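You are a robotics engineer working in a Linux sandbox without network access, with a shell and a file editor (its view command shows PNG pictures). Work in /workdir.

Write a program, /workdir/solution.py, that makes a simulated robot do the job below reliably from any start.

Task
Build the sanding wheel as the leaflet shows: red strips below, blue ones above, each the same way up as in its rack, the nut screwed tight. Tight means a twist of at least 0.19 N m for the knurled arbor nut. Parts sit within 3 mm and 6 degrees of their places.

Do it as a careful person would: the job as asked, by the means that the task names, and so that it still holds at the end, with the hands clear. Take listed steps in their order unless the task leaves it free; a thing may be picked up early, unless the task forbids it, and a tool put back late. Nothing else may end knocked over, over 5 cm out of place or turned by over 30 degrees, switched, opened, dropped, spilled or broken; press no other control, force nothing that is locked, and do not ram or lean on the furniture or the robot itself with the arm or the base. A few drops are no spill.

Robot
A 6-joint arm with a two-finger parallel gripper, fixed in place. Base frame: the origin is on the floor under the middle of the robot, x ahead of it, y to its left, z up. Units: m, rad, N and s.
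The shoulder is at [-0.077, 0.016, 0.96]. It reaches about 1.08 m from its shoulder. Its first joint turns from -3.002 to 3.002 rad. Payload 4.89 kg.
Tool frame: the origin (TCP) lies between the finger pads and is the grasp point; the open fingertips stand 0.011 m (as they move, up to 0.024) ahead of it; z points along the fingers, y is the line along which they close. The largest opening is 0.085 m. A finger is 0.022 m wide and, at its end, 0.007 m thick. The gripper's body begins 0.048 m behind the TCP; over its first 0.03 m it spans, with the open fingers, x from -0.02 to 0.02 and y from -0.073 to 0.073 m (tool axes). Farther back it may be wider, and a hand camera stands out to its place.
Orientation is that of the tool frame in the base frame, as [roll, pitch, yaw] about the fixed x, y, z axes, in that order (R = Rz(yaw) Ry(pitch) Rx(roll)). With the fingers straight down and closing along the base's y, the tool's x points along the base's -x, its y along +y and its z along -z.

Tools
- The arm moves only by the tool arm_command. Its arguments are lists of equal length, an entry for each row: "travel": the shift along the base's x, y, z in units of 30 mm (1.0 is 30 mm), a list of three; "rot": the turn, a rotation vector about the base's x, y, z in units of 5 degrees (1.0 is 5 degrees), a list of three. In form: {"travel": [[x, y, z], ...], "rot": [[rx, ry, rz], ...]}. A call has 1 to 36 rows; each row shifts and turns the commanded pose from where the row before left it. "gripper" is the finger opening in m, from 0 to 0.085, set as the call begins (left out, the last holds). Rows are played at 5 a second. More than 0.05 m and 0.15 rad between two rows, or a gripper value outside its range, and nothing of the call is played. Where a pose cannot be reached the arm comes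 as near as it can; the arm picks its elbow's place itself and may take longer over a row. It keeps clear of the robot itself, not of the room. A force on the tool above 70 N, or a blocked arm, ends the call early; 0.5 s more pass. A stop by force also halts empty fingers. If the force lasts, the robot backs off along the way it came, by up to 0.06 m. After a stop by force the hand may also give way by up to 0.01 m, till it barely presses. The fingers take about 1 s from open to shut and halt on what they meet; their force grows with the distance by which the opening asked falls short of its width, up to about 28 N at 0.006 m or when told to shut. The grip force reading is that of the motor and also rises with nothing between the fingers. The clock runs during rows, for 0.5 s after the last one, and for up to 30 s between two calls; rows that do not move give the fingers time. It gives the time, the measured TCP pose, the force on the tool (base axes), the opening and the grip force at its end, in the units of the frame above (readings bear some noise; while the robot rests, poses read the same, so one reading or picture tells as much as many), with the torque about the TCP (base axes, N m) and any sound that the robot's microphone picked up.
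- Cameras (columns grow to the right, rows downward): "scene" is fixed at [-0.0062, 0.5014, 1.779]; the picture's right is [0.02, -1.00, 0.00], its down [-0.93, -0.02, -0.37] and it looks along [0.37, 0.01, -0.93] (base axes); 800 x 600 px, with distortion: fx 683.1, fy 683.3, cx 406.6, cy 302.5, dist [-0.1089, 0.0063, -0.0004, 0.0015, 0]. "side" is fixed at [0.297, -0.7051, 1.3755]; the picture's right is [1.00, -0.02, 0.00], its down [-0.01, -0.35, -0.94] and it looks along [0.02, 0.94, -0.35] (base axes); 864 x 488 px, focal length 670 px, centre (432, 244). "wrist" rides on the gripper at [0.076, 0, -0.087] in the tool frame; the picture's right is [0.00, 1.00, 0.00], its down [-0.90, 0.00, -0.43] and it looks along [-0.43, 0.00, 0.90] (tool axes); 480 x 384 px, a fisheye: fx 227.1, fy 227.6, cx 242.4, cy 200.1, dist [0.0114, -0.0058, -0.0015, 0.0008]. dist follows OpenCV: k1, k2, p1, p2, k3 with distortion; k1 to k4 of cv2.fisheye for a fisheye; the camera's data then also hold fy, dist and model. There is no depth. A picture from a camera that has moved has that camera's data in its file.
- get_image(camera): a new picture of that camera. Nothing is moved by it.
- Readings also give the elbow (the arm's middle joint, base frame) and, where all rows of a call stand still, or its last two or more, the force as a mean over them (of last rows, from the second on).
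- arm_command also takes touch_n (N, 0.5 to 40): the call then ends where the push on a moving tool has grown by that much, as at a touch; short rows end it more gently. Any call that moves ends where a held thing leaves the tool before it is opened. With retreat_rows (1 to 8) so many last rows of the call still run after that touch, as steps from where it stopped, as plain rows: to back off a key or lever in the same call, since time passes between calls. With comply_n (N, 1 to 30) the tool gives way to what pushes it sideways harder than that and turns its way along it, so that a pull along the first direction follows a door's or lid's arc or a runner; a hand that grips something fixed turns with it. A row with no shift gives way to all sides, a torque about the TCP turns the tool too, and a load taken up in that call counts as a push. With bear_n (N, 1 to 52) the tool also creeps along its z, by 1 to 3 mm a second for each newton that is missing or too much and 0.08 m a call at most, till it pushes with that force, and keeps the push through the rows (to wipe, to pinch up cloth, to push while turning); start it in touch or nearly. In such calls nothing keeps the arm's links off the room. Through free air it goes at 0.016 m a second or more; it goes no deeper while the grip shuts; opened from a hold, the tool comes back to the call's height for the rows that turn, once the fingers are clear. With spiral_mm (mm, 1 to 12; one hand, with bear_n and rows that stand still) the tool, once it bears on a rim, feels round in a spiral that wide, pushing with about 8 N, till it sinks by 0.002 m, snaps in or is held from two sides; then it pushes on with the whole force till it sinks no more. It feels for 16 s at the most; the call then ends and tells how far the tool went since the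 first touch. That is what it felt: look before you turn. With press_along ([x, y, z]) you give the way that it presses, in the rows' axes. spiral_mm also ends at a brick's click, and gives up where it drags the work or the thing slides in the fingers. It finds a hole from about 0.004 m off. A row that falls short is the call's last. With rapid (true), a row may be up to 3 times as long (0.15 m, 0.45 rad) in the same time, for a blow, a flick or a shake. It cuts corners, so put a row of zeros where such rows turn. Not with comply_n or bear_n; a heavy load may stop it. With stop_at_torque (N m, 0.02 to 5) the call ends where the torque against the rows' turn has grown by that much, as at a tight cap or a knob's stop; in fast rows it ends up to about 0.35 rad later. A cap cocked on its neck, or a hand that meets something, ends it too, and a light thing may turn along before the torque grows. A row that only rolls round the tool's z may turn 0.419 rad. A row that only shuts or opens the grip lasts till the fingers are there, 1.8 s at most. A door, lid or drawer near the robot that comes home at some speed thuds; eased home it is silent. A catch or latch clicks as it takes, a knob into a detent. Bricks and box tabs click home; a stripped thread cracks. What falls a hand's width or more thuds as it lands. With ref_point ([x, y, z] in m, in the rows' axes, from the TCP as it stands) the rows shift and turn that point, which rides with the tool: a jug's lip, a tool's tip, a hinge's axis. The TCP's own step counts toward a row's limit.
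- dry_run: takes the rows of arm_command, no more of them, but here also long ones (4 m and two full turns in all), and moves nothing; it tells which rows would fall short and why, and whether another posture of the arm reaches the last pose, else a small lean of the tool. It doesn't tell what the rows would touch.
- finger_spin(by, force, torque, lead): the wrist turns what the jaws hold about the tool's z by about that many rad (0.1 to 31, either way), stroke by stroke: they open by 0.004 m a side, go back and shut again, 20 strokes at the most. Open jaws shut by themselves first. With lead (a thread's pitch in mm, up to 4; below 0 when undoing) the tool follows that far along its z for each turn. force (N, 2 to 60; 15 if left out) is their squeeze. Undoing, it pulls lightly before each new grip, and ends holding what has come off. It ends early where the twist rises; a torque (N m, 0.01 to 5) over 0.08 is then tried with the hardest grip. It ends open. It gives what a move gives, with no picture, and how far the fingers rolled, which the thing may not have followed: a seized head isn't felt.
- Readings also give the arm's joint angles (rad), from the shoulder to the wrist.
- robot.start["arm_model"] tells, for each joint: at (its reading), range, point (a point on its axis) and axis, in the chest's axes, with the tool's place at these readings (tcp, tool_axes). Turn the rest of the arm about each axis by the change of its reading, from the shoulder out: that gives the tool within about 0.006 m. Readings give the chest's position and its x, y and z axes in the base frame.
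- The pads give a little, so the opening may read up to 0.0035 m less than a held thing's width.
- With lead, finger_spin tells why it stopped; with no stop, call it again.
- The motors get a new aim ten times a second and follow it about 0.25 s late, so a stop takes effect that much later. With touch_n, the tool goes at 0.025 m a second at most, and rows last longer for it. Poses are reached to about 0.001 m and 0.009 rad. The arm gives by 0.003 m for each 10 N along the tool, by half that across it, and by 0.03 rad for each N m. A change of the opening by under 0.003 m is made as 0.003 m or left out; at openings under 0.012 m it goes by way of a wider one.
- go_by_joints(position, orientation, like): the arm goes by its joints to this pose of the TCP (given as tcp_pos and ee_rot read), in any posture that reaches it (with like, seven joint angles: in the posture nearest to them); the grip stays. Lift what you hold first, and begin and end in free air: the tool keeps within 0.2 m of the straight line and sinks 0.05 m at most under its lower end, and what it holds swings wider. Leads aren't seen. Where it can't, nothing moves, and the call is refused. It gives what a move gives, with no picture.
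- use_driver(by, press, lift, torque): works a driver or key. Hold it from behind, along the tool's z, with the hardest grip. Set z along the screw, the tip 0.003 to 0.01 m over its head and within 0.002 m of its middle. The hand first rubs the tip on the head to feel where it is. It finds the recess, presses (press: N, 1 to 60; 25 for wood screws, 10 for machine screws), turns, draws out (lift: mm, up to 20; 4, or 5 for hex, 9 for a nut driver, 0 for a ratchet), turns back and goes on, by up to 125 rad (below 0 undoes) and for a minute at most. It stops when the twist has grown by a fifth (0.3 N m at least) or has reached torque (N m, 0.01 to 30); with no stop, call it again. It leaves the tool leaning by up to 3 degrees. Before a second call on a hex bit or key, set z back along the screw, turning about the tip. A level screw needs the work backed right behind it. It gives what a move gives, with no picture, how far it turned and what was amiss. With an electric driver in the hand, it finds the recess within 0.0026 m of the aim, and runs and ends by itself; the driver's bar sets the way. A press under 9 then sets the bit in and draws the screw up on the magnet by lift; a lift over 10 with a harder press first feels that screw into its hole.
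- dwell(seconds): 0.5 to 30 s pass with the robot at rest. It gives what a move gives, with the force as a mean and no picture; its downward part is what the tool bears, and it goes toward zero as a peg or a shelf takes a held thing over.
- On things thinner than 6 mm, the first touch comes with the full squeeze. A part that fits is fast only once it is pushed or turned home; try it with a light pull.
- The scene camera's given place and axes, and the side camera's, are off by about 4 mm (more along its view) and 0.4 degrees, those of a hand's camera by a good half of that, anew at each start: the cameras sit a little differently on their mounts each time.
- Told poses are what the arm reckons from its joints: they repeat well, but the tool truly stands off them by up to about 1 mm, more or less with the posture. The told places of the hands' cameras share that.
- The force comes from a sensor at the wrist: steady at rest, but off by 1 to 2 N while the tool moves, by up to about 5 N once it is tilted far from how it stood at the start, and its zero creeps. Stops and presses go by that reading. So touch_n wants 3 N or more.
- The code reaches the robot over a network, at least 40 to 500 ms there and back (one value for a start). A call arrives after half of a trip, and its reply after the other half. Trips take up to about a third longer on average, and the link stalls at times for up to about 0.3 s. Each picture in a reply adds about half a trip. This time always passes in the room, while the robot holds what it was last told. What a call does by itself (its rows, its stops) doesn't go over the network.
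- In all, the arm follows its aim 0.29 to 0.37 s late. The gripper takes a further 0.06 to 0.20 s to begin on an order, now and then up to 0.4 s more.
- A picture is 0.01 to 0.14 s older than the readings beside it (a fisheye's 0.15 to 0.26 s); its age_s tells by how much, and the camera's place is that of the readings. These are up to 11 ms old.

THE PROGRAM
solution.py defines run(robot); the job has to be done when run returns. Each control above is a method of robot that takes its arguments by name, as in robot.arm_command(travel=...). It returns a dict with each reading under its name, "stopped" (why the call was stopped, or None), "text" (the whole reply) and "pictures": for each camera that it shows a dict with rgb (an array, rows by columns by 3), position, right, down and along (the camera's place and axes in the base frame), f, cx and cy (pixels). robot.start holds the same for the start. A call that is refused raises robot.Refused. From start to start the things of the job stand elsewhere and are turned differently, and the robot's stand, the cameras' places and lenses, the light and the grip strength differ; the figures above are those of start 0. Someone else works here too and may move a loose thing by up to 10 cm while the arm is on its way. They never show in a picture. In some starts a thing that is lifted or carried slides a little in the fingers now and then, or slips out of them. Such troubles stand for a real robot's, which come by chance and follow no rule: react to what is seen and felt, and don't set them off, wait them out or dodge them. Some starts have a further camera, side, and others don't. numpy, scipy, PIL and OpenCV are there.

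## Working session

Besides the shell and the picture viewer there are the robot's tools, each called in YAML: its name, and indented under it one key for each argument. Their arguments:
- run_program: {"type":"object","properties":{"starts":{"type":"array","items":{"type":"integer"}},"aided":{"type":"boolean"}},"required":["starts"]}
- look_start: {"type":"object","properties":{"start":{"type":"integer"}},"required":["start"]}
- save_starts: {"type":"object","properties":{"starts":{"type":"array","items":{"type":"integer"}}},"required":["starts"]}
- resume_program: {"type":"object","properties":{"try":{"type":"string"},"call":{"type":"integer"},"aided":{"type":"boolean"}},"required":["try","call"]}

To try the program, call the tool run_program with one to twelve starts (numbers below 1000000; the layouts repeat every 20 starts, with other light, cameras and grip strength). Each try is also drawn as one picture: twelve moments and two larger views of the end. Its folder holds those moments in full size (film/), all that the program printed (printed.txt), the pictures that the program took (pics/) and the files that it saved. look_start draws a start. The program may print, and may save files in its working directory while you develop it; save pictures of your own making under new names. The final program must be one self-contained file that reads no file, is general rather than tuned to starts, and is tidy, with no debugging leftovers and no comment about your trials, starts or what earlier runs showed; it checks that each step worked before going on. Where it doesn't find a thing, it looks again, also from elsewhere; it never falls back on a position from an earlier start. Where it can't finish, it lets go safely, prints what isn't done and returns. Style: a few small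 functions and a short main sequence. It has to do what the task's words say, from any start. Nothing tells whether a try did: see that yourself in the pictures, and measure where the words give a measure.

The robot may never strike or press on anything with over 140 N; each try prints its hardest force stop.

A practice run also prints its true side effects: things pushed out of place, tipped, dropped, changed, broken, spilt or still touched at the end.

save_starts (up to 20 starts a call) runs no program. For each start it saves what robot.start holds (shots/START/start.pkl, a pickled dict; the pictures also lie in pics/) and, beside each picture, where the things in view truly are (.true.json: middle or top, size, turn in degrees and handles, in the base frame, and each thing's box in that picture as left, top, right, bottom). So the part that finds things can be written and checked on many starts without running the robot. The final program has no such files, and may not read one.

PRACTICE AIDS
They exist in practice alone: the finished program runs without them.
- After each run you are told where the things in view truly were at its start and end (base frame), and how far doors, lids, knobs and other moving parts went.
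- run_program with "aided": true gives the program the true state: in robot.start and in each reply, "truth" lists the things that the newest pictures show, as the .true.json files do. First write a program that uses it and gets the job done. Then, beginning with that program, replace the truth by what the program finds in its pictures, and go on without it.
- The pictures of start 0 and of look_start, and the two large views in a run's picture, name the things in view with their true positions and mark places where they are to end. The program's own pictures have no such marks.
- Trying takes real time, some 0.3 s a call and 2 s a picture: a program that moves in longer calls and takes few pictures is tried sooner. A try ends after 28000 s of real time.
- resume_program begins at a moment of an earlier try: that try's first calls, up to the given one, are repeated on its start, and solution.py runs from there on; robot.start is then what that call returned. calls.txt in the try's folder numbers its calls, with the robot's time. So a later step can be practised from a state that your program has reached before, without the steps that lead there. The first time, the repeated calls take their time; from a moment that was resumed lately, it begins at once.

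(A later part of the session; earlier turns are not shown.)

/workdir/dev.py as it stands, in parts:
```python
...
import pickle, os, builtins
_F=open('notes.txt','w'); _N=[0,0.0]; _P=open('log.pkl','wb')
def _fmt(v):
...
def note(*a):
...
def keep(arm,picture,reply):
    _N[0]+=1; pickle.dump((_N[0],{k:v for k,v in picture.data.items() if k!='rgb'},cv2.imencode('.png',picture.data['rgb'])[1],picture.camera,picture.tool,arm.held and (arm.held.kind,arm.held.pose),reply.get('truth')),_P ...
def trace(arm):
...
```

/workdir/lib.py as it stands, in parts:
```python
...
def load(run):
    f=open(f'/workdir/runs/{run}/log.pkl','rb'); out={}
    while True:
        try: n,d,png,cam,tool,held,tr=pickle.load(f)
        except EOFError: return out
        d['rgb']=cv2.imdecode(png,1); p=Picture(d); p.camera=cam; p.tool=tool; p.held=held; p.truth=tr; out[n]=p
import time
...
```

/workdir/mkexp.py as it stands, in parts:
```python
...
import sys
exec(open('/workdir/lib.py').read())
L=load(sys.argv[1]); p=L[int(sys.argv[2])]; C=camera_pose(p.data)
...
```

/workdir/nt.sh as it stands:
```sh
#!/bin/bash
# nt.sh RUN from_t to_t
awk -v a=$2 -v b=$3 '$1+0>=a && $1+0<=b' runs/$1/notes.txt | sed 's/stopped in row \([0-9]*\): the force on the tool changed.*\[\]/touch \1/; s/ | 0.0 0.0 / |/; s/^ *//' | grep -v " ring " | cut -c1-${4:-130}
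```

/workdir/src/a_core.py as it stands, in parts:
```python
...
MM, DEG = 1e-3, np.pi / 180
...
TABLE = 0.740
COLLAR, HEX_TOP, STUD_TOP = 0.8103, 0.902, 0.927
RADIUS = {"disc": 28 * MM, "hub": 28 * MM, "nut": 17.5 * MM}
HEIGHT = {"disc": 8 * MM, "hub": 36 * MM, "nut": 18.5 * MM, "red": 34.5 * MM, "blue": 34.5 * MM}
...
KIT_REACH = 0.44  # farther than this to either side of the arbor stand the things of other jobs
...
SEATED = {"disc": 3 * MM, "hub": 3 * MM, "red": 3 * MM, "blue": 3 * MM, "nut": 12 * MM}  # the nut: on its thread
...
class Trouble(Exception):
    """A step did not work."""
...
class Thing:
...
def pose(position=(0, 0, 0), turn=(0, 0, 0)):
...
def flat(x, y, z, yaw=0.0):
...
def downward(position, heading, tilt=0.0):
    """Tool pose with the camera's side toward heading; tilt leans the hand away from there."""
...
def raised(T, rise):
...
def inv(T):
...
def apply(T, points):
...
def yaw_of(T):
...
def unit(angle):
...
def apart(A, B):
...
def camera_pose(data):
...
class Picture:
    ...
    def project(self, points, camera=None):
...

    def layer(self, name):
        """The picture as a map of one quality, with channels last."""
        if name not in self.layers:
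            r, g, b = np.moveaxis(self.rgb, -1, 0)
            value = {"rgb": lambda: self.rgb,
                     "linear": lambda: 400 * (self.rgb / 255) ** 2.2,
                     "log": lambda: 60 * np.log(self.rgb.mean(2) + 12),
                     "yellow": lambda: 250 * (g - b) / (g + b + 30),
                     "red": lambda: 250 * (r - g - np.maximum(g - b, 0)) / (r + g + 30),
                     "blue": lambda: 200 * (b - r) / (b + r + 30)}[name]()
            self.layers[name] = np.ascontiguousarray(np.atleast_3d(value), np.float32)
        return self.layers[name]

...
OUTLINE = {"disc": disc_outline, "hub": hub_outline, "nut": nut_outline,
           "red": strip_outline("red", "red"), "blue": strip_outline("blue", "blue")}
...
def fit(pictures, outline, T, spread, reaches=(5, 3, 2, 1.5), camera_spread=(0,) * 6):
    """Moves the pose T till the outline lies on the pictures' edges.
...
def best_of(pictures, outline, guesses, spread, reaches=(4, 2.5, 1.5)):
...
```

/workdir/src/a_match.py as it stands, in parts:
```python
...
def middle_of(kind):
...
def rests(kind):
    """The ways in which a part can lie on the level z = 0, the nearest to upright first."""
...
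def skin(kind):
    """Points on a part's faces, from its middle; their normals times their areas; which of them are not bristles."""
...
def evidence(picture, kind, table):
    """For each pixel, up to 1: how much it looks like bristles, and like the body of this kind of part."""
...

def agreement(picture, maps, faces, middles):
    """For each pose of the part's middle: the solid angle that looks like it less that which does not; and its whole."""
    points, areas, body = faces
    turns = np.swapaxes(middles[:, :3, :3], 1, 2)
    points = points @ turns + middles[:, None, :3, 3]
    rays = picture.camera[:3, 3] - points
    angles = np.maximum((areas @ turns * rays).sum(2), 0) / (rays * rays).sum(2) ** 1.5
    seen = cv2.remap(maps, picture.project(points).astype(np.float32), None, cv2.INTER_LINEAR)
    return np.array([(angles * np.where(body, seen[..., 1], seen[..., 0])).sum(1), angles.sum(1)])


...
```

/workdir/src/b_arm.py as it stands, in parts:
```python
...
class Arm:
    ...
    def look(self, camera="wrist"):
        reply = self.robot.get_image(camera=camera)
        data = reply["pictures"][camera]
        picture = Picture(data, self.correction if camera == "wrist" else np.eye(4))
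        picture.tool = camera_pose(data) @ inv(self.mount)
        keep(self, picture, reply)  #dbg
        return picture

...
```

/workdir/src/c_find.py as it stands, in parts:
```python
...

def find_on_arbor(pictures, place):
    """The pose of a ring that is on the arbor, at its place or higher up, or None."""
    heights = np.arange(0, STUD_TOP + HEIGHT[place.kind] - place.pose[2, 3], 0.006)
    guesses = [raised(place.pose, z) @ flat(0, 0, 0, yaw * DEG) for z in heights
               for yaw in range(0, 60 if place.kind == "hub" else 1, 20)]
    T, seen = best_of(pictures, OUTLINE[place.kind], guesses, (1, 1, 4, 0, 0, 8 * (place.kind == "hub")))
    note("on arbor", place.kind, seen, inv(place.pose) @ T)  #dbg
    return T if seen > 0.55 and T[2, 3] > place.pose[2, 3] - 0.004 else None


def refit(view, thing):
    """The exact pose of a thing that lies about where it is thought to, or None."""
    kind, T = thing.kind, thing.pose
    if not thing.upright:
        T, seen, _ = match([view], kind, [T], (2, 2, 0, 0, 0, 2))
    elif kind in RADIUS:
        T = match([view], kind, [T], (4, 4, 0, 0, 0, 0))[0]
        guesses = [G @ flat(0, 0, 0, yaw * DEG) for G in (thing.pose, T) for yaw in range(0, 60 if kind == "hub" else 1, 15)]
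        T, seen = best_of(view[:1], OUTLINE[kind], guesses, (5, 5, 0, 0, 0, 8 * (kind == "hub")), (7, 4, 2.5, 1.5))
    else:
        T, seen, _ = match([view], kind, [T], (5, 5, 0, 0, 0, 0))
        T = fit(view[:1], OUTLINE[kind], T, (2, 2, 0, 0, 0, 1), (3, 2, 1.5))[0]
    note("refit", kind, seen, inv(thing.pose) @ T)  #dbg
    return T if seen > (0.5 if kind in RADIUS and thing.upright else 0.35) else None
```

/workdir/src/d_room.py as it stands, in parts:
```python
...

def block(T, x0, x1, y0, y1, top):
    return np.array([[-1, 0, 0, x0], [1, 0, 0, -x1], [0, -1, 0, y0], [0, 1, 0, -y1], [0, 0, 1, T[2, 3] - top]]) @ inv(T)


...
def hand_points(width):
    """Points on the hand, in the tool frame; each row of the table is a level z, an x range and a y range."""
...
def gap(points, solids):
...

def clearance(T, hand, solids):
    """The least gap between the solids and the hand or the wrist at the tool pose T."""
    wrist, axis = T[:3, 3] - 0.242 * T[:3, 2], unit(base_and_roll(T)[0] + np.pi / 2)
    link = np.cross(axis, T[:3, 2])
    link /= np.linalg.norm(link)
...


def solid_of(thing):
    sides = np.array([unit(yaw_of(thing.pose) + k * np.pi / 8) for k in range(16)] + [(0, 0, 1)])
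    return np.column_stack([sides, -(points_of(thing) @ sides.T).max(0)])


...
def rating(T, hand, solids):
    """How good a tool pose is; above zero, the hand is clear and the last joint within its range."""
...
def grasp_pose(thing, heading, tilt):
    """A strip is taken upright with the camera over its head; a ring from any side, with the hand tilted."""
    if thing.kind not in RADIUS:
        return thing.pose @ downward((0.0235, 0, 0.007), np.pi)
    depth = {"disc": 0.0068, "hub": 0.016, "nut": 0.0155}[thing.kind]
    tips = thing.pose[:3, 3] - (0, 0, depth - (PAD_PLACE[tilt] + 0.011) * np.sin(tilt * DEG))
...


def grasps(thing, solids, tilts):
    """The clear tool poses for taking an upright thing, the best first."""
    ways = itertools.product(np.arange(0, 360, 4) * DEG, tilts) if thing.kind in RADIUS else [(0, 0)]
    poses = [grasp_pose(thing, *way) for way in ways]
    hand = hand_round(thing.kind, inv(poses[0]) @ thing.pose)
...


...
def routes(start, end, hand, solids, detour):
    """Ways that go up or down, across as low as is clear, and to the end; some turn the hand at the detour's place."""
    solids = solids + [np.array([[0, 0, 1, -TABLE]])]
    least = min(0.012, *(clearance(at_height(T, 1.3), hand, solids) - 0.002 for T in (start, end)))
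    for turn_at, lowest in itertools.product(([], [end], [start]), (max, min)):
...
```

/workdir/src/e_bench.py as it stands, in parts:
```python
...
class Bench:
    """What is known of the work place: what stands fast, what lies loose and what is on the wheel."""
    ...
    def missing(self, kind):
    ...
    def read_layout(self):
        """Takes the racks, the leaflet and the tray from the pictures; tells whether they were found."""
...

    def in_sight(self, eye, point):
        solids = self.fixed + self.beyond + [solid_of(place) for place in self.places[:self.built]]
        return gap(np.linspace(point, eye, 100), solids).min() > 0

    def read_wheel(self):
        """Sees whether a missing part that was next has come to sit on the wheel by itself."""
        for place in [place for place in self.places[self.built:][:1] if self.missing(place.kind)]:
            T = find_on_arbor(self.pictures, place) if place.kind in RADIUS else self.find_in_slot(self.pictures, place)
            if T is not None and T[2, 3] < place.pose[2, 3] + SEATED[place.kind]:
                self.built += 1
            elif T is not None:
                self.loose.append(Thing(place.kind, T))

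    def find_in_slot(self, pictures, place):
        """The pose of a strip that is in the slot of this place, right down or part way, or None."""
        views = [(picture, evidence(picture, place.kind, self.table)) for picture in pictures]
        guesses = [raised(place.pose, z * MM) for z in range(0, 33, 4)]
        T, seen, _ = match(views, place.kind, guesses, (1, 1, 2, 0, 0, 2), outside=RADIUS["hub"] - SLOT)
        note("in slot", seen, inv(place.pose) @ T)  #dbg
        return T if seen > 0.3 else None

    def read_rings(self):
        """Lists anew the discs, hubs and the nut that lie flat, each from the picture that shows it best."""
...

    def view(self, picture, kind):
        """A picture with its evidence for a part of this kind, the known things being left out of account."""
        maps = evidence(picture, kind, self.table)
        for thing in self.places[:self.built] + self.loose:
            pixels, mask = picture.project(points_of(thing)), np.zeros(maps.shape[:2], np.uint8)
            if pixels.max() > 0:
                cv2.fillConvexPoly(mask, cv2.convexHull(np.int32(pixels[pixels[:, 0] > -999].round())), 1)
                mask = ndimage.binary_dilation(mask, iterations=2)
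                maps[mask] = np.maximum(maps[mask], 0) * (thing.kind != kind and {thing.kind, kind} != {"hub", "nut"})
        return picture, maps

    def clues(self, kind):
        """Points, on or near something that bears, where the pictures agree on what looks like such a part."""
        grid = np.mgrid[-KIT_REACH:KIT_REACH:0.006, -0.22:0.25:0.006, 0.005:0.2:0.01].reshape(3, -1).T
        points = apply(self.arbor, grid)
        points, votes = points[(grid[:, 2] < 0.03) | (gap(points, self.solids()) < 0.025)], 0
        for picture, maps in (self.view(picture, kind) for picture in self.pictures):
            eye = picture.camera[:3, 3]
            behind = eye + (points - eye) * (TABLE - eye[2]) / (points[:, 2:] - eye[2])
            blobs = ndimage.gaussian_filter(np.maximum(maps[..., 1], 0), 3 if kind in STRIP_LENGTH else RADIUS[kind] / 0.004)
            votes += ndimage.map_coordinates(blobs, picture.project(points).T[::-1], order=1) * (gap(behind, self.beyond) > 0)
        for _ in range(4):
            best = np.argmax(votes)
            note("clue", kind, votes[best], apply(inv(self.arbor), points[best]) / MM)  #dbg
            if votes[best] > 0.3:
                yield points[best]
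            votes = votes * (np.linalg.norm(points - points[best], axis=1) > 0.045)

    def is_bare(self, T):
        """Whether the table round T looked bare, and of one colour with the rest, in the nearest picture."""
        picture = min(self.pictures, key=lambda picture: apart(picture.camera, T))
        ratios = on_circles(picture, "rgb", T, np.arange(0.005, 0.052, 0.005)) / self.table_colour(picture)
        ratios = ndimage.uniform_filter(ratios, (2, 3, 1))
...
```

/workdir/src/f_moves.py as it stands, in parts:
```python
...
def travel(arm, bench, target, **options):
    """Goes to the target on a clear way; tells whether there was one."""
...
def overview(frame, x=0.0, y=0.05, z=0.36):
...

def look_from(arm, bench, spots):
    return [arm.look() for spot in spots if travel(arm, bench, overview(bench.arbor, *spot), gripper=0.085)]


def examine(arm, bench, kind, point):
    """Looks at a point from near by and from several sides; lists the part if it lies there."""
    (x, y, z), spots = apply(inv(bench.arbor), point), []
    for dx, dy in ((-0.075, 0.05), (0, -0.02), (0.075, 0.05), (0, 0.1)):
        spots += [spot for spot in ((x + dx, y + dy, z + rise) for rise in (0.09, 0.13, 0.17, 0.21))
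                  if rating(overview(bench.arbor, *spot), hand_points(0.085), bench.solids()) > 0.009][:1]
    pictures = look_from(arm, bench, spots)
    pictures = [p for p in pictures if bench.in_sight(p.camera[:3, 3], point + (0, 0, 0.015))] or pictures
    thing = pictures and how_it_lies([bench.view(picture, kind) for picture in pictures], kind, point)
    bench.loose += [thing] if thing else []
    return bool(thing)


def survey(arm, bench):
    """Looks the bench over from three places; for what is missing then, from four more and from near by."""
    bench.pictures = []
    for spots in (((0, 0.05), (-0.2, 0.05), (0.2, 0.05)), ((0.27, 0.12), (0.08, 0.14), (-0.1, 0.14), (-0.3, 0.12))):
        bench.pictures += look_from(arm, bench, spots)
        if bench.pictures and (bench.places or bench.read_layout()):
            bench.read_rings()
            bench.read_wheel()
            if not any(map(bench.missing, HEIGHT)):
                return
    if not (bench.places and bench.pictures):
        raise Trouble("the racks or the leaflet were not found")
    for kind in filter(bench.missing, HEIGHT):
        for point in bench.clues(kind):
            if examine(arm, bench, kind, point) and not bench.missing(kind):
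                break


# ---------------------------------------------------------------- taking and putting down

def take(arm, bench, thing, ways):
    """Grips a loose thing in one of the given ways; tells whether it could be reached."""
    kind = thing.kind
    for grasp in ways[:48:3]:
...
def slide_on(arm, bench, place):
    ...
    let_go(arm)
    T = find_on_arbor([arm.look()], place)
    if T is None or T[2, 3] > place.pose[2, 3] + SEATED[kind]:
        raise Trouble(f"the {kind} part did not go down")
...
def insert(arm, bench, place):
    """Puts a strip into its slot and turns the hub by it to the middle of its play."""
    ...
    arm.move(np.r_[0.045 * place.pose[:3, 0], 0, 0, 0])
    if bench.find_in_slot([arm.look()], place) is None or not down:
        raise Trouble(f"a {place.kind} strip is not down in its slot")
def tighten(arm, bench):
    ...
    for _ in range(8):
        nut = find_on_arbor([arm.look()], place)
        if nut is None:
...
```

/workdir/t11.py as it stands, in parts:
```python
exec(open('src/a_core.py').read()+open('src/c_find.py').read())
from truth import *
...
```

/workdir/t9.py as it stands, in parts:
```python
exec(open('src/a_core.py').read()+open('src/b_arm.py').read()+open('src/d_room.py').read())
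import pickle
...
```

View /workdir/v/a.png

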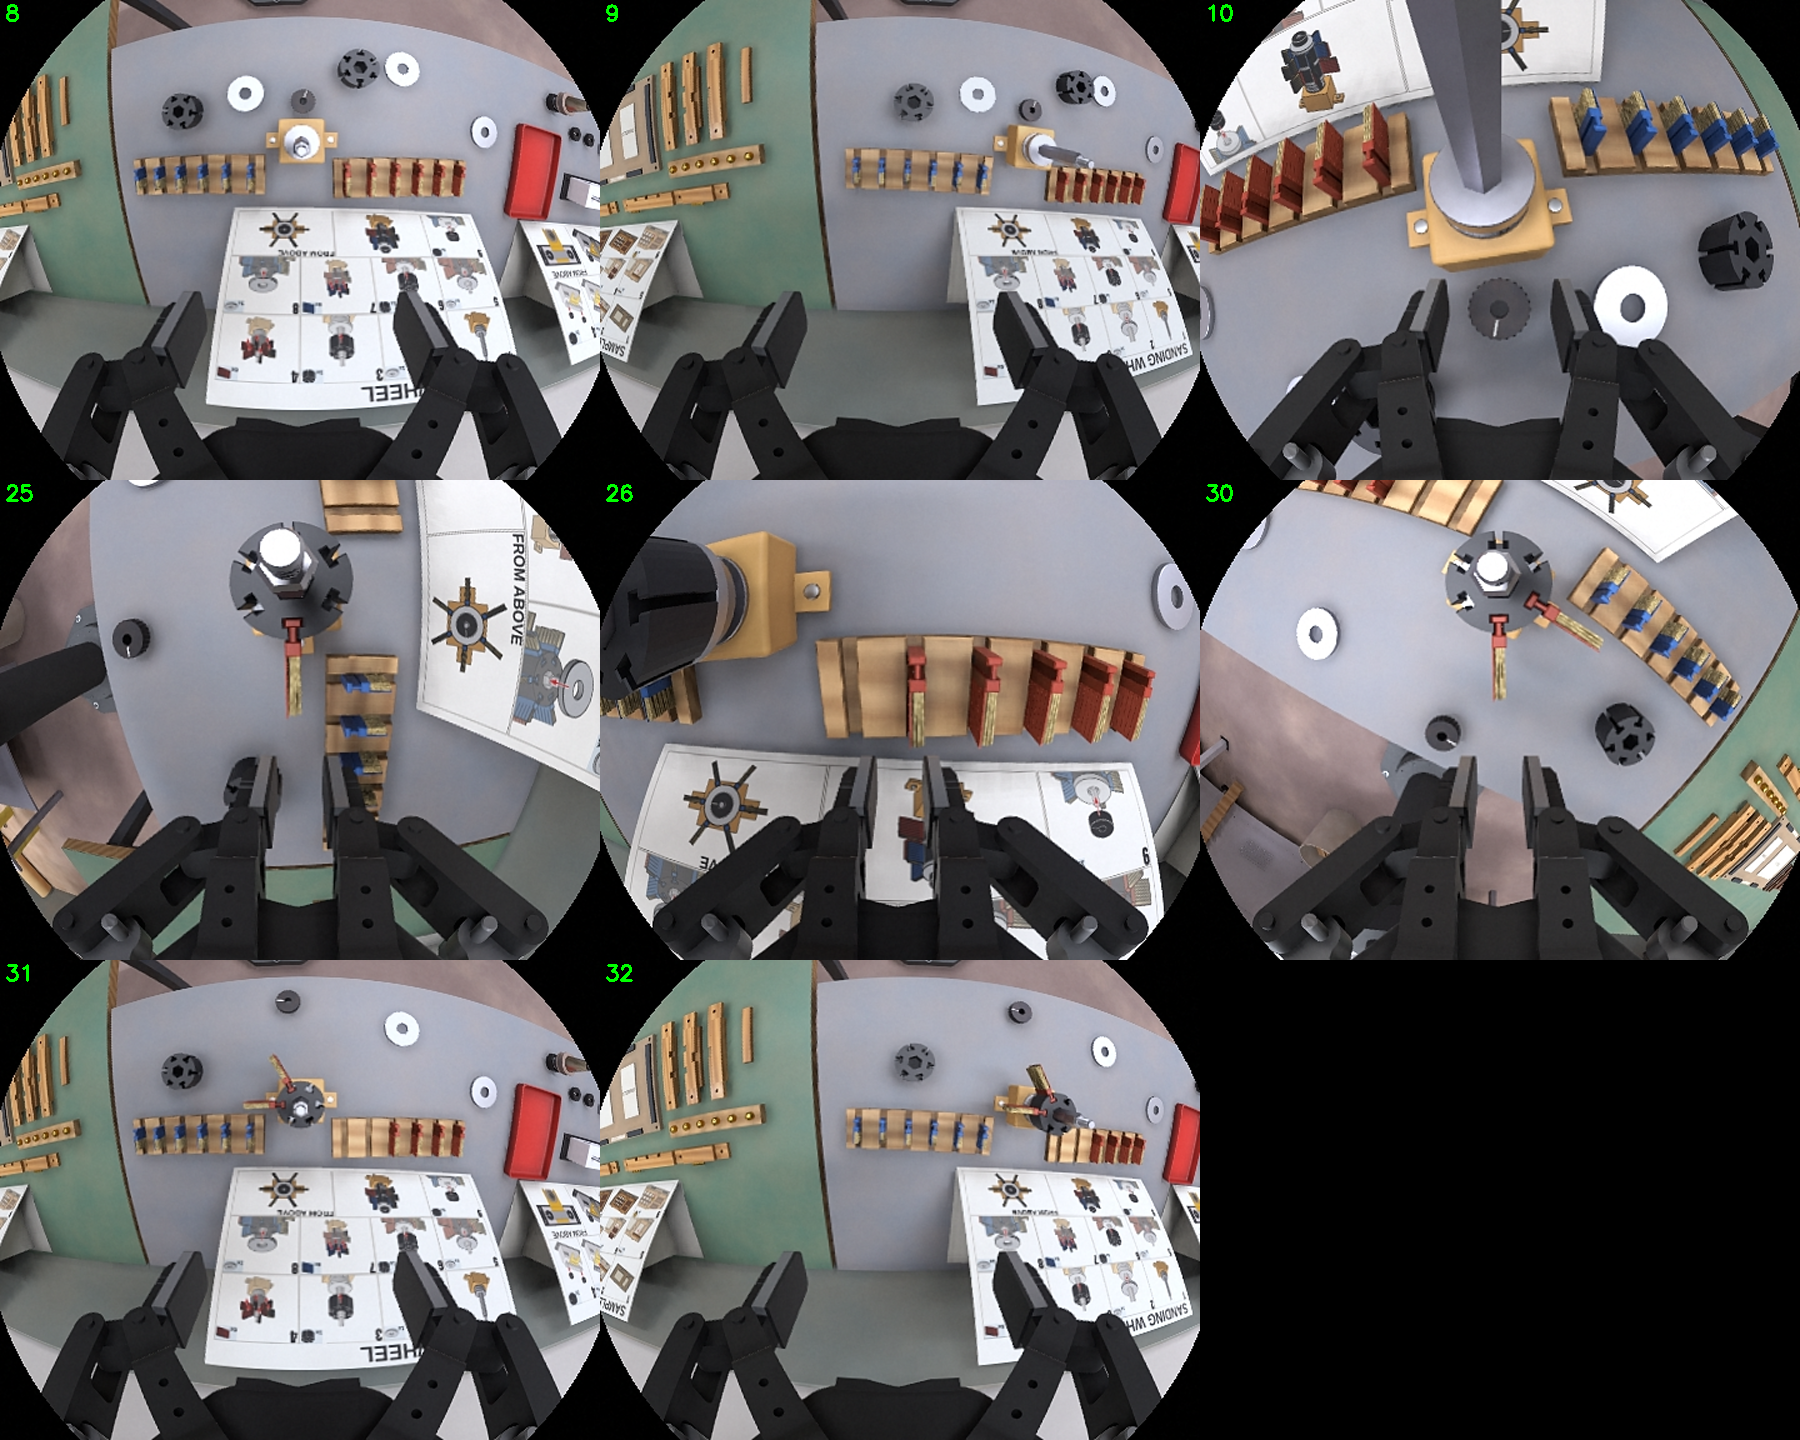

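```bash
cd /workdir; ./nt.sh 025_start14 660 1060 150 | grep -v "no way"; echo; ./nt.sh 025_start15 595 1150 140 | grep -v "no way" | head -60; python3 vw.py 025_start12 11 22; cp v/a.png v/b.png
```

```text
665 p97 held disc 0.956 [0.3 -0.8 -0.6 |-0.0]
671 p97   reply stopped in row 7: the held thing left the tool; the commanded pose is now the measured one ['heard:thud'] F [-1.0, 0.2, 0.3] w 0.006
671 p97 SAY Looking again, because the disc part is not in the fingers.
686 p100 on arbor disc 0.538 [-0.4 -0.5 -0.8 |-0.0]
697 p103 on arbor disc 0.494 [-0.1 -0.4 -1.5 |-0.0]
697 p103 clue disc 4.549 [-236.0, 218.0, 95.0]
697 p103 clue disc 4.406 [-242.0, 242.0, 45.0]
697 p103 clue disc 4.181 [-206.0, 194.0, 135.0]
697 p103 clue disc 3.896 [-242.0, 152.0, 5.0]
706 p104 lies disc 0.917 [434.4 787.3 764.5 | 178.4 32.4 -135.9] [39, 43, 39, 43]
706 p104 STEP 16 disc
715 p104 take nut [273.0 -142.3 18.5 |-0.0] [277.5 -135.4 27.7 | -180.0 -12.0 -123.3] 0.012
715 p105 refit nut 0.909 [-0.0 -1.1 0.0 |-0.0]
726 p105 put nut [280.0 -70.0 18.5 |15.0]
728 p105   reply touch 8 F [-0.4, -0.1, 0.9] w 0.035
728 p105 lower nut [0.3 -0.4 -0.4 | 0.3 0.2 -0.2]
736 p105 take nut [280.0 -70.0 18.5 |15.0] [280.0 -70.0 25.9 | -180.0 0.0 -119.3] 0.012
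736 p106 refit nut 0.800 [0.1 -1.6 0.0 |0.0]
747 p106 put nut [280.0 -70.0 18.5 |15.0]
749 p106   reply touch 7 F [-0.2, 0.0, 0.8] w 0.036
749 p106 lower nut [1.0 0.6 0.2 | -0.0 -0.0 -0.3]
757 p106 take nut [280.0 -70.0 18.5 |15.0] [280.0 -70.0 25.9 | -180.0 0.0 -119.3] 0.012
757 p107 refit nut 0.800 [2.0 0.5 0.0 |0.0]
768 p107 put nut [280.0 -70.0 18.5 |15.0]
770 p107   reply touch 7 F [-1.0, 0.3, 1.0] w 0.036
770 p107 lower nut [0.3 -0.4 0.6 |-0.3]
777 p107 take nut [280.0 -70.0 18.5 |15.0] [280.0 -70.0 25.9 | -180.0 0.0 -119.3] 0.012
777 p108 refit nut 0.780 [0.2 -1.2 0.0 |0.0]
785 p108   reply stopped in row 4: the held thing left the tool; the commanded pose is now the measured one [] F [0.1, 0.3, -0.6] w 0.001
785 p108 SAY Looking again, because the nut part is not in the fingers.
800 p111 on arbor disc 0.485 [-0.3 -0.6 -1.7 |-0.0]
808 p113 on arbor disc 0.502 [0.3 0.1 -1.2 |-0.0]
808 p113 clue disc 3.802 [-236.0, 212.0, 105.0]
808 p113 clue disc 3.593 [-242.0, 236.0, 65.0]
808 p113 clue disc 3.335 [-242.0, 248.0, 15.0]
808 p113 clue disc 3.278 [-242.0, 158.0, 5.0]
818 p114 lies disc 0.816 [441.1 788.9 748.0 |61.3] [34, 31, 33, 32]
818 p114 STEP 16 disc
827 p114 take nut [281.5 -70.4 18.5 |-0.0] [281.5 -70.4 25.9 | -180.0 0.0 -119.3] 0.012
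827 p115 refit nut 0.800 [-0.6 -0.7 0.0 |-0.0]
838 p115 put nut [240.0 -130.0 18.5 |-0.0]
840 p115   reply touch 8 F [-0.6, 0.1, 0.3] w 0.035
840 p115 lower nut [0.8 0.1 -1.0 | -0.0 -0.1 -0.2]
849 p115 take nut [240.0 -130.0 18.5 |-0.0] [242.3 -125.9 28.4 | 180.0 -24.0 -119.3] 0.012
849 p116 refit nut 0.919 [1.8 0.7 0.0 |0.0]
860 p116 put nut [240.0 -130.0 18.5 |-0.0]
862 p116   reply touch 7 F [-0.8, -0.1, 1.2] w 0.035
862 p116 lower nut [-0.0 0.3 0.8 | 0.1 0.2 -0.1]
870 p116 take nut [240.0 -130.0 18.5 |-0.0] [242.3 -125.9 28.4 | 180.0 -24.0 -119.3] 0.012
870 p117 refit nut 0.853 [0.2 -0.3 0.0 |0.0]
881 p117 put nut [240.0 -130.0 18.5 |-0.0]
883 p117   reply touch 7 F [-0.4, 0.4, 0.9] w 0.035
883 p117 lower nut [0.0 -0.1 -0.3 | 0.1 -0.2 -0.1]
891 p117 take nut [240.0 -130.0 18.5 |-0.0] [242.3 -125.9 28.4 | 180.0 -24.0 -119.3] 0.012
891 p118 refit nut 0.903 [1.1 0.3 0.0 |0.0]
902 p118 put nut [240.0 -130.0 18.5 |-0.0]
904 p118   reply touch 7 F [-0.3, -0.1, 1.5] w 0.035
904 p118 lower nut [0.2 0.2 0.4 | 0.1 -0.3 -0.1]
911 p118 take nut [240.0 -130.0 18.5 |-0.0] [242.3 -125.9 28.4 | 180.0 -24.0 -119.3] 0.012
911 p119 refit nut 0.846 [0.6 -0.6 0.0 |0.0]
922 p119 put nut [240.0 -130.0 18.5 |-0.0]
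924 p119   reply touch 8 F [-0.9, 0.2, 1.1] w 0.035
924 p119 lower nut [0.8 0.7 0.2 | -0.0 -0.1 -0.1]
932 p119 take nut [240.0 -130.0 18.5 |-0.0] [242.3 -125.9 28.4 | 180.0 -24.0 -119.3] 0.012
932 p120 refit nut 0.889 [1.3 0.9 0.0 |0.0]
943 p120 put nut [240.0 -130.0 18.5 |-0.0]
945 p120   reply touch 8 F [-0.4, 0.3, 1.2] w 0.035
945 p120 lower nut [0.1 0.3 0.4 | -0.0 -0.1 -0.1]
953 p120 take nut [240.0 -130.0 18.5 |-0.0] [242.3 -125.9 28.4 | 180.0 -24.0 -119.3] 0.012
953 p121 refit nut 0.844 [0.4 0.1 0.0 |0.0]
963 p121 put nut [240.0 -130.0 18.5 |-0.0]
965 p121   reply touch 8 F [-1.1, 0.0, 0.6] w 0.035
965 p121 lower nut [0.1 0.4 -0.2 | -0.1 -0.2 -0.1]
973 p121 take nut [240.0 -130.0 18.5 |-0.0] [242.3 -125.9 28.4 | 180.0 -24.0 -119.3] 0.012
973 p122 refit nut 0.906 [0.9 0.6 0.0 |0.0]
984 p122 put nut [240.0 -130.0 18.5 |-0.0]
986 p122   reply touch 8 F [-0.8, 0.0, 1.0] w 0.035
986 p122 lower nut [0.3 0.0 -0.3 | -0.0 -0.1 -0.1]
994 p122 take nut [240.0 -130.0 18.5 |-0.0] [242.3 -125.9 28.4 | 180.0 -24.0 -119.3] 0.012
994 p123 refit nut 0.889 [0.7 -0.2 0.0 |0.0]
1005 p123 put nut [240.0 -130.0 18.5 |-0.0]
1007 p123   reply touch 8 F [0.0, -0.1, 0.8] w 0.035
1007 p123 lower nut [0.1 -0.1 0.5 | -0.0 -0.1 -0.1]
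1014 p123 take nut [240.0 -130.0 18.5 |-0.0] [242.3 -125.9 28.4 | 180.0 -24.0 -119.3] 0.012
1014 p124 refit nut 0.859 [0.7 0.4 0.0 |0.0]
1025 p124 put nut [240.0 -130.0 18.5 |-0.0]
1027 p124   reply touch 8 F [-0.3, -0.3, 1.0] w 0.035
1027 p124 lower nut [0.1 0.2 0.2 | -0.0 -0.1 -0.1]
1030 p124 SAY Looking again, because the disc part cannot be reached.
1046 p127 on arbor disc 0.492 [0.0 -0.1 -0.3 |-0.0]
1057 p130 on arbor disc 0.471 [-0.3 -0.1 -3.6 |-0.0]
1057 p130 clue disc 4.509 [-236.0, 218.0, 95.0]
1057 p130 clue disc 4.271 [-242.0, 242.0, 55.0]
1057 p130 clue disc 4.146 [-206.0, 194.0, 135.0]
1057 p130 clue disc 3.879 [-242.0, 248.0, 5.0]
1057 p130 STEP 16 disc
1057 p130 SAY Looking again, because no disc part was found.

600 p87 held blue 0.864 [-0.8 0.8 -0.2 | -0.0 0.0 0.0]
604 p87   reply stopped in row 4: the held thing left the tool; the commanded pose is now the measured one ['heard:thud'] F [-0.2, 0.5, -0.4
604 p87 SAY Looking again, because the blue part is not in the fingers.
620 p90 in slot -0.153 [-0.6 -5.1 37.9 |1.4]
628 p92 in slot -0.303 [-0.7 -5.7 34.8 |3.2]
628 p92 clue blue 1.014 [202.0, 32.0, 25.0]
648 p96 lies blue 0.357 [603.9 446.3 777.0 | -1.2 -7.4 43.0] [15, 19, -22, 13, -21, 17, -3, -1, -1, 14, 6, 8]
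648 p96 clue blue 0.121 [52.0, 8.0, 175.0]
648 p96 clue blue 0.116 [88.0, 14.0, 135.0]
648 p96 clue blue 0.063 [244.0, 38.0, 5.0]
648 p96 STEP 13 blue
659 p96 take blue [243.0 20.5 40.5 |90.5] [242.8 44.0 47.5 | -180.0 0.0 -89.5] 0.006
659 p97 refit blue 0.668 [0.7 1.8 0.0 |-0.0]
665 p98 held blue 0.795 [-1.5 0.6 -0.3 |0.0]
673 p98   reply stopped in row 18: the held thing left the tool; the commanded pose is now the measured on ['heard:thud'] F [0.7, 0.1, -1.0]
673 p98 SAY Looking again, because the blue part is not in the fingers.
691 p101 in slot -0.136 [0.4 -6.4 34.8 |5.0]
699 p103 in slot -0.296 [-0.2 -5.5 34.4 |3.3]
699 p103 clue blue 4.608 [226.0, -10.0, 5.0]
720 p107 lies blue 0.910 [618.3 417.5 761.0 | -84.5 27.4 -105.7] [45, 131, 38, 50, 130, 134, 14, 132, 61, 134, 46, 131]
720 p107 clue blue 1.108 [202.0, 32.0, 25.0]
741 p111 lies blue 0.382 [603.4 447.5 775.9 | -0.1 -9.9 42.5] [16, 20, -28, 14, -24, -3, -2, 5, 1, 17, 8, 8]
741 p111 clue blue 0.504 [190.0, -16.0, 35.0]
762 p115 lies blue 0.000 [596.3 398.9 770.0 | -15.2 21.7 106.5] [0, 0, 0, 0, 0, 0, 0, 0, -1, 0, 0, 0]
762 p115 clue blue 0.301 [52.0, -10.0, 175.0]
784 p119 lies blue 0.013 [468.6 553.2 907.2 | 68.2 7.0 84.6] [1, 1, 1, 1, 0, 1, 1, 1, 0, 0, 1, 1]
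784 p119 STEP 13 blue
795 p119 take blue [232.8 11.0 21.0 | -84.5 27.4 -60.9] [219.9 -5.5 40.1 | -175.1 0.0 -63.4] 0.004
795 p120 refit blue 0.986 [0.3 -0.1 0.2 | 0.5 1.1 -0.1]
808 p120 put blue [181.3 -57.1 4.0 | -90.0 0.0 -105.0]
810 p120   reply touch 7 F [0.1, 0.0, -1.0] w 0.035
810 p120 lower blue [0.5 0.2 0.5 | -0.1 -0.0 -0.0]
820 p120 take blue [181.3 -57.1 4.0 | -90.0 0.0 -105.0] [172.1 -73.3 26.1 | 180.0 45.0 -15.0] 0.004
820 p121 refit blue 0.811 [1.1 -0.0 -0.8 | -0.0 -1.9 0.0]
838 p121 put blue [151.0 -85.6 34.5 |60.0]
840 p121 lower blue [-0.6 0.6 -2.3 | 0.2 -0.1 0.0]
850 p121 take blue [151.0 -85.6 34.5 |60.0] [162.8 -65.2 41.5 | 180.0 0.0 -120.0] 0.012
850 p122 refit blue 0.829 [-0.5 2.0 0.0 |0.3]
857 p123 held blue 0.841 [-0.8 0.6 -0.4 | -0.0 0.0 0.0]
865 p124 held blue 0.932 [0.2 -0.0 -0.2 |-0.0]
865 p124 hub 0.887 [-0.7 0.0 0.0 |-0.2]
867 p124 aim [-0.8 0.1 39.4 | 0.1 -0.1 -0.1]
869 p124   reply touch 7 F [-0.7, 0.0, 0.0] w 0.008
878 p124   reply stopped in row 2: it sank and bears again, or is held from two sides; the commanded pose i ['the tool went since the first 
878 p124 spiral [0.2 4.2 -0.1 | -0.1 0.5 -1.9]
880 p125 hub 0.809 [-0.1 0.0 0.0 |2.4]
882 p126 hub 0.799 [0.1 -0.3 0.0 |1.2]
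887 p127 in slot 0.735 [-2.1 3.1 8.1 |-7.5]
887 p127 STEP 14 blue
895 p127 take blue [281.0 20.8 40.5 |90.5] [280.8 44.3 47.5 | -180.0 0.0 -89.5] 0.006
895 p128 refit blue 0.709 [0.5 3.1 0.0 |-0.2]
902 p129 held blue 0.795 [-1.4 0.8 -0.2 | -0.0 0.0 -0.0]
908 p130 held blue 0.864 [0.1 -0.1 -0.1 |-0.0]
908 p130 hub 0.951 [0.3 -0.2 0.0 |1.4]
910 p130 aim [0.7 0.3 39.7 |0.3]
912 p130   reply touch 7 F [-0.4, -0.2, 0.1] w 0.008
918 p130   reply stopped in row 2: it sank and bears again, or is held from two sides; the commanded pose i ['the tool went since the first 
918 p130 spiral [-0.8 1.1 0.6 | 0.0 0.5 0.3]
919 p131 hub 0.686 [-0.0 -0.4 0.0 |2.9]
921 p132 hub 0.696 [-0.2 -0.2 0.0 |1.4]
```

View /workdir/v/b.png

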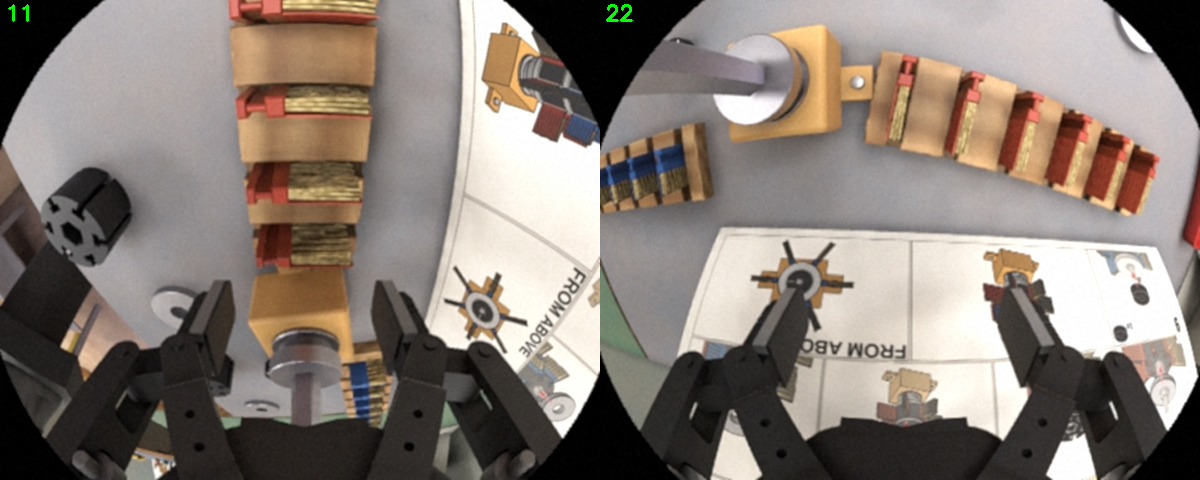

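```bash
cd /workdir; cp -r src src_025; cat ed.py; cat > e2.py <<'EOF'
exec(open('/workdir/ed.py').read())
def rp(f,a,b):
    s=open('src/'+f).read(); assert s.count(a)==1,(f,a,s.count(a)); open('src/'+f,'w').write(s.replace(a,b))
def sb(f,a,b,new):
    s=open('src/'+f).read(); i=s.index(a); j=len(s) if b is None else s.index(b,i); open('src/'+f,'w').write(s[:i]+new+s[j:])
EOF
cat > e3.py <<'EOF'
exec(open('/workdir/e2.py').read())
rp('a_core.py','''    def layer(self, name):''','''    def rays(self):
        """The direction of sight of every second pixel of the wrist camera."""
        data, (height, width) = self.data, self.rgb.shape[:2]
        lens = np.array([[data["f"], 0, data["cx"]], [0, data["fy"], data["cy"]], [0, 0, 1]])
        pixels = np.ascontiguousarray(np.mgrid[1.0:width:2, 1.0:height:2].T)
        rays = np.insert(cv2.fisheye.undistortPoints(pixels, lens, np.array(data["dist"])), 2, 1, axis=2)
        return rays / np.linalg.norm(rays, axis=2, keepdims=True) @ self.camera[:3, :3].T

    def layer(self, name):''')
sb('a_match.py','def agreement(',None,'''def agreement(picture, maps, kind, middles):
    """For each pose of the part's middle: the solid angle that looks like it less that which does not; and its whole.

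    maps: the evidence, and how far the sight is free. What is hidden counts a little against the pose.
    """
    points, areas, body = skin(kind)
    turns = np.swapaxes(middles[:, :3, :3], 1, 2)
    points = points @ turns + middles[:, None, :3, 3]
    rays = picture.camera[:3, 3] - points
    distances, seen = np.linalg.norm(rays, axis=2), cv2.remap(maps, np.float32(picture.project(points)), None, cv2.INTER_LINEAR)
    hidden = distances > seen[..., 2] + 0.004
    angles = np.maximum((areas @ turns * rays).sum(2), 0) / distances ** 3 * np.where(hidden, 0.1, 1)
    return np.array([(angles * np.where(hidden, -0.5, np.where(body, seen[..., 1], seen[..., 0]))).sum(1), angles.sum(1)])


def match(views, kind, guesses, spread, count=300, rounds=9):
    """Tries poses round the guesses, ever nearer to the best ones, against views of (picture, maps).

    spread: mm along and degrees about the base axes. Returns the pose, its agreement (up to 1) and its score.
    """
    random, middles = np.random.default_rng(0), np.array(guesses) @ middle_of(kind)
    for k in range(rounds):
        steps = random.normal(size=(count, 6)) * spread * np.repeat([MM, DEG], 3) * 0.68 ** k
        trials = random.choice(middles, count)
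        trials[:, :3, :3] = Rotation.from_rotvec(steps[:, 3:]).as_matrix() @ trials[:, :3, :3]
        trials[:, :3, 3] += steps[:, :3]
        trials[:, 2, 3] = np.maximum(trials[:, 2, 3], TABLE - (trials[:, 2, :3] @ skin(kind)[0].T).min(1))
        middles = np.vstack([middles, trials])
        score, whole = sum(agreement(picture, maps, kind, middles) for picture, maps in views)
        best = np.argsort(-score)[:count // 20]
        middles = middles[best]
    return middles[0] @ inv(middle_of(kind)), score[best[0]] / (whole[best[0]] + 1e-9), score[best[0]]


def how_it_lies(views, kind, point):
    """The thing that lies near the point in any way, or None; to lie plainly on the table is the likelier."""
    fits, yaws = [], np.arange(0, 360, 30) * DEG
    for rest in rests(kind):
        for odds, z, spread in ((1.1, TABLE, (10, 10, 0, 0, 0, 15)), (1, max(TABLE, point[2] - 0.01), (9, 9, 9, 20, 20, 15))):
            T, share, score = match(views, kind, [flat(*point[:2], z, yaw) @ rest for yaw in yaws], spread)
            fits.append((odds * score, share, T))
    _, share, T = max(fits, key=lambda entry: entry[0])
    if kind in RADIUS and T[2, 2] < 0:
        T = T @ pose((0, 0, -HEIGHT[kind]), (np.pi, 0, 0))
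    if kind == "disc":
        T, seen, _ = fit([picture for picture, _ in views], disc_outline, T, (3, 3, 3, 6, 6, 0))
        share = min(share, 1.5 * seen)
    note("lies", kind, share, T, [round(1e3 * f[0]) for f in fits])  #dbg
    if T[2, 2] > np.cos(7 * DEG):
        T = flat(*(T @ middle_of(kind))[:3, 3], yaw_of(T)) @ inv(middle_of(kind))
    return Thing(kind, T) if share > 0.45 else None
''')
rp('b_arm.py','''        picture.tool = camera_pose(data) @ inv(self.mount)
''','''        picture.tool, picture.opening = camera_pose(data) @ inv(self.mount), self.width
''')
rp('d_room.py','''def clearance(T, hand, solids):''','''def first_hit(eye, rays, solids):
    """How many times its length each ray goes from the eye before it meets a solid, up to 2."""
    nearest = np.full(rays.shape[:-1], 2, np.float32)
    for solid in solids:
        slopes = np.tensordot(np.float32(solid[:, :3]), np.float32(rays), (1, -1))
        crossings = (-np.float32(solid @ np.r_[eye, 1]) / (slopes.T + 1e-9)).T
        enters, leaves = np.where(slopes < 0, crossings, 0).max(0), np.where(slopes < 0, 2, crossings).min(0)
        nearest = np.where(enters < leaves, np.minimum(enters, nearest), nearest)
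    return nearest


def clearance(T, hand, solids):''')
rp('d_room.py','''def solid_of(thing):
    sides = np.array([unit(yaw_of(thing.pose) + k * np.pi / 8) for k in range(16)] + [(0, 0, 1)])
''','''def solid_of(thing, closed=False):
    """The solid of a thing with all that is under it, unless it is to be closed from below."""
    sides = np.array([unit(yaw_of(thing.pose) + k * np.pi / 8) for k in range(16)] + [(0, 0, 1)] + [(0, 0, -1)] * closed)
''')
rp('d_room.py','''    """A strip is taken upright with the camera over its head; a ring from any side, with the hand tilted."""
    if thing.kind not in RADIUS:
        return thing.pose @ downward((0.0235, 0, 0.007), np.pi)
''','''    """A strip is taken with the camera over its head, a ring from any side."""
    if thing.kind not in RADIUS:
        return thing.pose @ downward((0.0235, 0, -0.006), np.pi, tilt * DEG) @ pose((0, 0, -0.013))
''')
rp('d_room.py','''    ways = itertools.product(np.arange(0, 360, 4) * DEG, tilts) if thing.kind in RADIUS else [(0, 0)]
''','''    ways = itertools.product(np.arange(0, 360 if thing.kind in RADIUS else 1, 4) * DEG, tilts)
''')
rp('d_room.py','''    solids = solids + [np.array([[0, 0, 1, -TABLE]])]
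''','''    solids = solids + [TABLE_TOP]
''')
rp('d_room.py','''def block(T, x0''','''TABLE_TOP = np.array([[0, 0, 1, -TABLE]])


def block(T, x0''')
sb('e_bench.py','    def in_sight(','    def read_rings(','''    def in_sight(self, eye, point):
        solids = self.fixed + self.beyond + [solid_of(place, True) for place in self.places[:self.built]]
        return first_hit(eye, (point - eye)[None], solids)[0] > 1

    def find_fitted(self, pictures, place):
        """The pose of a part that is at this place of the wheel, right down or higher up, or None."""
        kind, views = place.kind, [self.view(picture, place.kind) for picture in pictures]
        guesses = [raised(place.pose, z) for z in np.arange(0, STUD_TOP + HEIGHT[kind] - place.pose[2, 3], 0.005)]
        if kind in RADIUS:
            guesses = [T @ flat(0, 0, 0, yaw * DEG) for T in guesses for yaw in range(0, 60 if kind == "hub" else 1, 20)]
            T, seen = best_of(pictures, OUTLINE[kind], guesses, (1, 1, 4, 0, 0, 8 * (kind == "hub")))
            seen = min(seen, match(views, kind, [T], np.zeros(6), rounds=1)[1])
            note("on arbor", kind, seen, match(views, kind, [T], np.zeros(6), rounds=1)[1], inv(place.pose) @ T)  #dbg
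        else:
            T, seen, _ = match(views, kind, guesses[:7], (1, 1, 2, 0, 0, 2))
            note("in slot", seen, inv(place.pose) @ T)  #dbg
        return T if seen > 0.45 and T[2, 3] > place.pose[2, 3] - 0.008 and apart(T, place.pose) < 0.005 else None

''')
sb('e_bench.py','    def view(','    def is_bare(','''    def view(self, picture, kind):
        """A picture with its evidence for such a part and how far the sight is free; not at all where the like of it is."""
        eye, rays, things = picture.camera[:3, 3], picture.rays(), self.places[:self.built] + self.loose
        alike = [thing for thing in things if thing.kind == kind or {thing.kind, kind} == {"hub", "nut"}]
        free = first_hit(eye, rays, [TABLE_TOP] + self.fixed + [solid_of(t, True) for t in things if t not in alike])
        free *= free < first_hit(eye, rays, self.beyond + [solid_of(thing, True) for thing in alike])
        hand = hand_points(round(picture.opening, 3))
        for side in (-1, 1):
            pixels = picture.project(apply(picture.tool, hand[(side * hand[:, 1] > 0) & (hand[:, 2] > -0.045)]))
            cv2.fillConvexPoly(free, cv2.convexHull(np.int32(pixels[pixels[:, 0] > -999] / 2)), 0)
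        free = ndimage.minimum_filter(free.repeat(2, 0).repeat(2, 1), 3)
        return picture, np.dstack([evidence(picture, kind, self.table), free])

    def clues(self, kind):
        """Points, on or near something that bears, where the pictures agree on what looks like such a part."""
        grid = np.mgrid[-KIT_REACH:KIT_REACH:0.006, -0.22:0.25:0.006, 0.005:0.2:0.01].reshape(3, -1).T
        points = apply(self.arbor, grid)
        points, votes, voters = points[gap(points, self.solids() + [TABLE_TOP]) < 0.028], 0, 1
        for picture, maps in (self.view(picture, kind) for picture in self.pictures):
            blobs = ndimage.gaussian_filter(np.maximum(maps[..., 1], 0) * (maps[..., 2] > 0), RADIUS.get(kind, 0.012) / 0.004)
            blob, free = (ndimage.map_coordinates(m, picture.project(points).T[::-1], order=1) for m in (blobs, maps[..., 2]))
            seen = np.linalg.norm(points - picture.camera[:3, 3], axis=1) < free + 0.004
            votes, voters = votes + blob * seen, voters + seen
        votes = votes / voters
        for _ in range(4):
            best = np.argmax(votes)
            note("clue", kind, votes[best], apply(inv(self.arbor), points[best]) / MM)  #dbg
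            if votes[best] > 0.06:
                yield points[best]
            votes = votes * (np.linalg.norm(points - points[best], axis=1) > 0.045)

''')
sb('c_find.py','def find_on_arbor(','def refit(','')
rp('c_find.py','''(0.5 if kind in RADIUS and thing.upright else 0.35)''','0.45')
sb('f_moves.py','def look_from(','# ---------------------------------------------------------------- taking','''def look_from(arm, bench, spots):
    """Pictures from the spots; those that are out of reach are drawn toward the robot."""
    return [arm.look() for x, y, z in spots if any(
        travel(arm, bench, overview(bench.arbor, x, y - back, z), gripper=0.085) for back in (0, 0.04, 0.08, 0.14))]


def examine(arm, bench, kind, point):
    """Looks at a point from near by and from several sides, and lists the part if it lies there or sits on the wheel."""
    (x, y, z), spots = apply(inv(bench.arbor), point), []
    for dx, dy in ((-0.075, 0.05), (0, -0.02), (0.075, 0.05), (0, 0.1)):
        spots += [spot for spot in ((x + dx, y + dy, z + rise) for rise in (0.09, 0.13, 0.17, 0.21))
                  if rating(overview(bench.arbor, *spot), hand_points(0.085), bench.solids()) > 0.009][:1]
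    pictures, place = look_from(arm, bench, spots), bench.places[bench.built]
    if not pictures:
        return
    T = bench.find_fitted(pictures, place) if place.kind == kind and np.hypot(x, y) < 0.07 else None
    if T is not None and T[2, 3] < place.pose[2, 3] + SEATED[kind]:
        bench.built += 1
    elif thing := how_it_lies([bench.view(p, kind) for p in pictures], kind, point) if T is None else Thing(kind, T):
        bench.loose.append(thing)


def survey(arm, bench):
    """Looks the bench over from three places; for what is missing then, from four more and from near by."""
    bench.pictures = []
    for spots in (((0, 0.05), (-0.2, 0.05), (0.2, 0.05)), ((0.27, 0.12), (0.08, 0.14), (-0.1, 0.14), (-0.3, 0.12))):
        bench.pictures += look_from(arm, bench, [(x, y, 0.36) for x, y in spots])
        if bench.pictures and (bench.places or bench.read_layout()):
            bench.read_rings()
            if not any(map(bench.missing, HEIGHT)):
                return
    if not (bench.places and bench.pictures):
        raise Trouble("the racks or the leaflet were not found")
    for kind in filter(bench.missing, HEIGHT):
        for point in [*bench.clues(kind), bench.places[bench.built].middle]:
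            if bench.missing(kind):
                examine(arm, bench, kind, point)


''')
rp('f_moves.py','''    T = find_on_arbor([arm.look()], place)
    if T is None or''','''    T = bench.find_fitted([arm.look()], place)
    if T is None or''')
rp('f_moves.py','bench.find_in_slot([arm.look()], place)','bench.find_fitted([arm.look()], place)')
rp('f_moves.py','''        nut = find_on_arbor([arm.look()], place)''','''        nut = bench.find_fitted([arm.look()], place)''')
rp('e_bench.py','''        eye, rays, things = picture.camera[:3, 3], picture.rays(), self.places[:self.built] + self.loose
''','''        eye, rays, things = picture.camera[:3, 3], picture.rays(), self.places[:-1][:self.built] + self.loose
''')
EOF
python3 e3.py && ./build.sh
python3 - <<'EOF'
s=open('/workdir/dev.py').read()
s=s.replace("reply.get('truth')),_P)","reply.get('truth'),arm.width,_B and (_B[0].built,[(t.kind,t.pose) for t in _B[0].loose])),_P)")
s=s.replace("_F=open(","_B=[]\n_init=Bench.__init__\ndef _binit(self,*a): _init(self,*a); _B.append(self)\nBench.__init__=_binit\n_F=open(")
open('/workdir/dev.py','w').write(s)
s=open('/workdir/lib.py').read()
s=s.replace("try: n,d,png,cam,tool,held,tr=pickle.load(f)","try: n,d,png,cam,tool,held,tr,*more=pickle.load(f)")
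s=s.replace("p.truth=tr;","p.truth=tr; p.opening,p.state=more or (0.085,None);")
s+='''
def set_state(b,p):
    b.built=p.state[0]; b.loose=[Thing(*t) for t in p.state[1]]; return b
'''
open('/workdir/lib.py','w').write(s)
EOF
```

```text
def sub(f,a,b,new):
    f='/workdir/src/'+f; s=open(f).read(); i=s.index(a); j=s.index(b,i) if b else len(s); open(f,'w').write(s[:i]+new+s[j:])
def rep(f,a,b):
    f='/workdir/src/'+f; s=open(f).read(); assert a in s,a; open(f,'w').write(s.replace(a,b))
1318 solution.py
```

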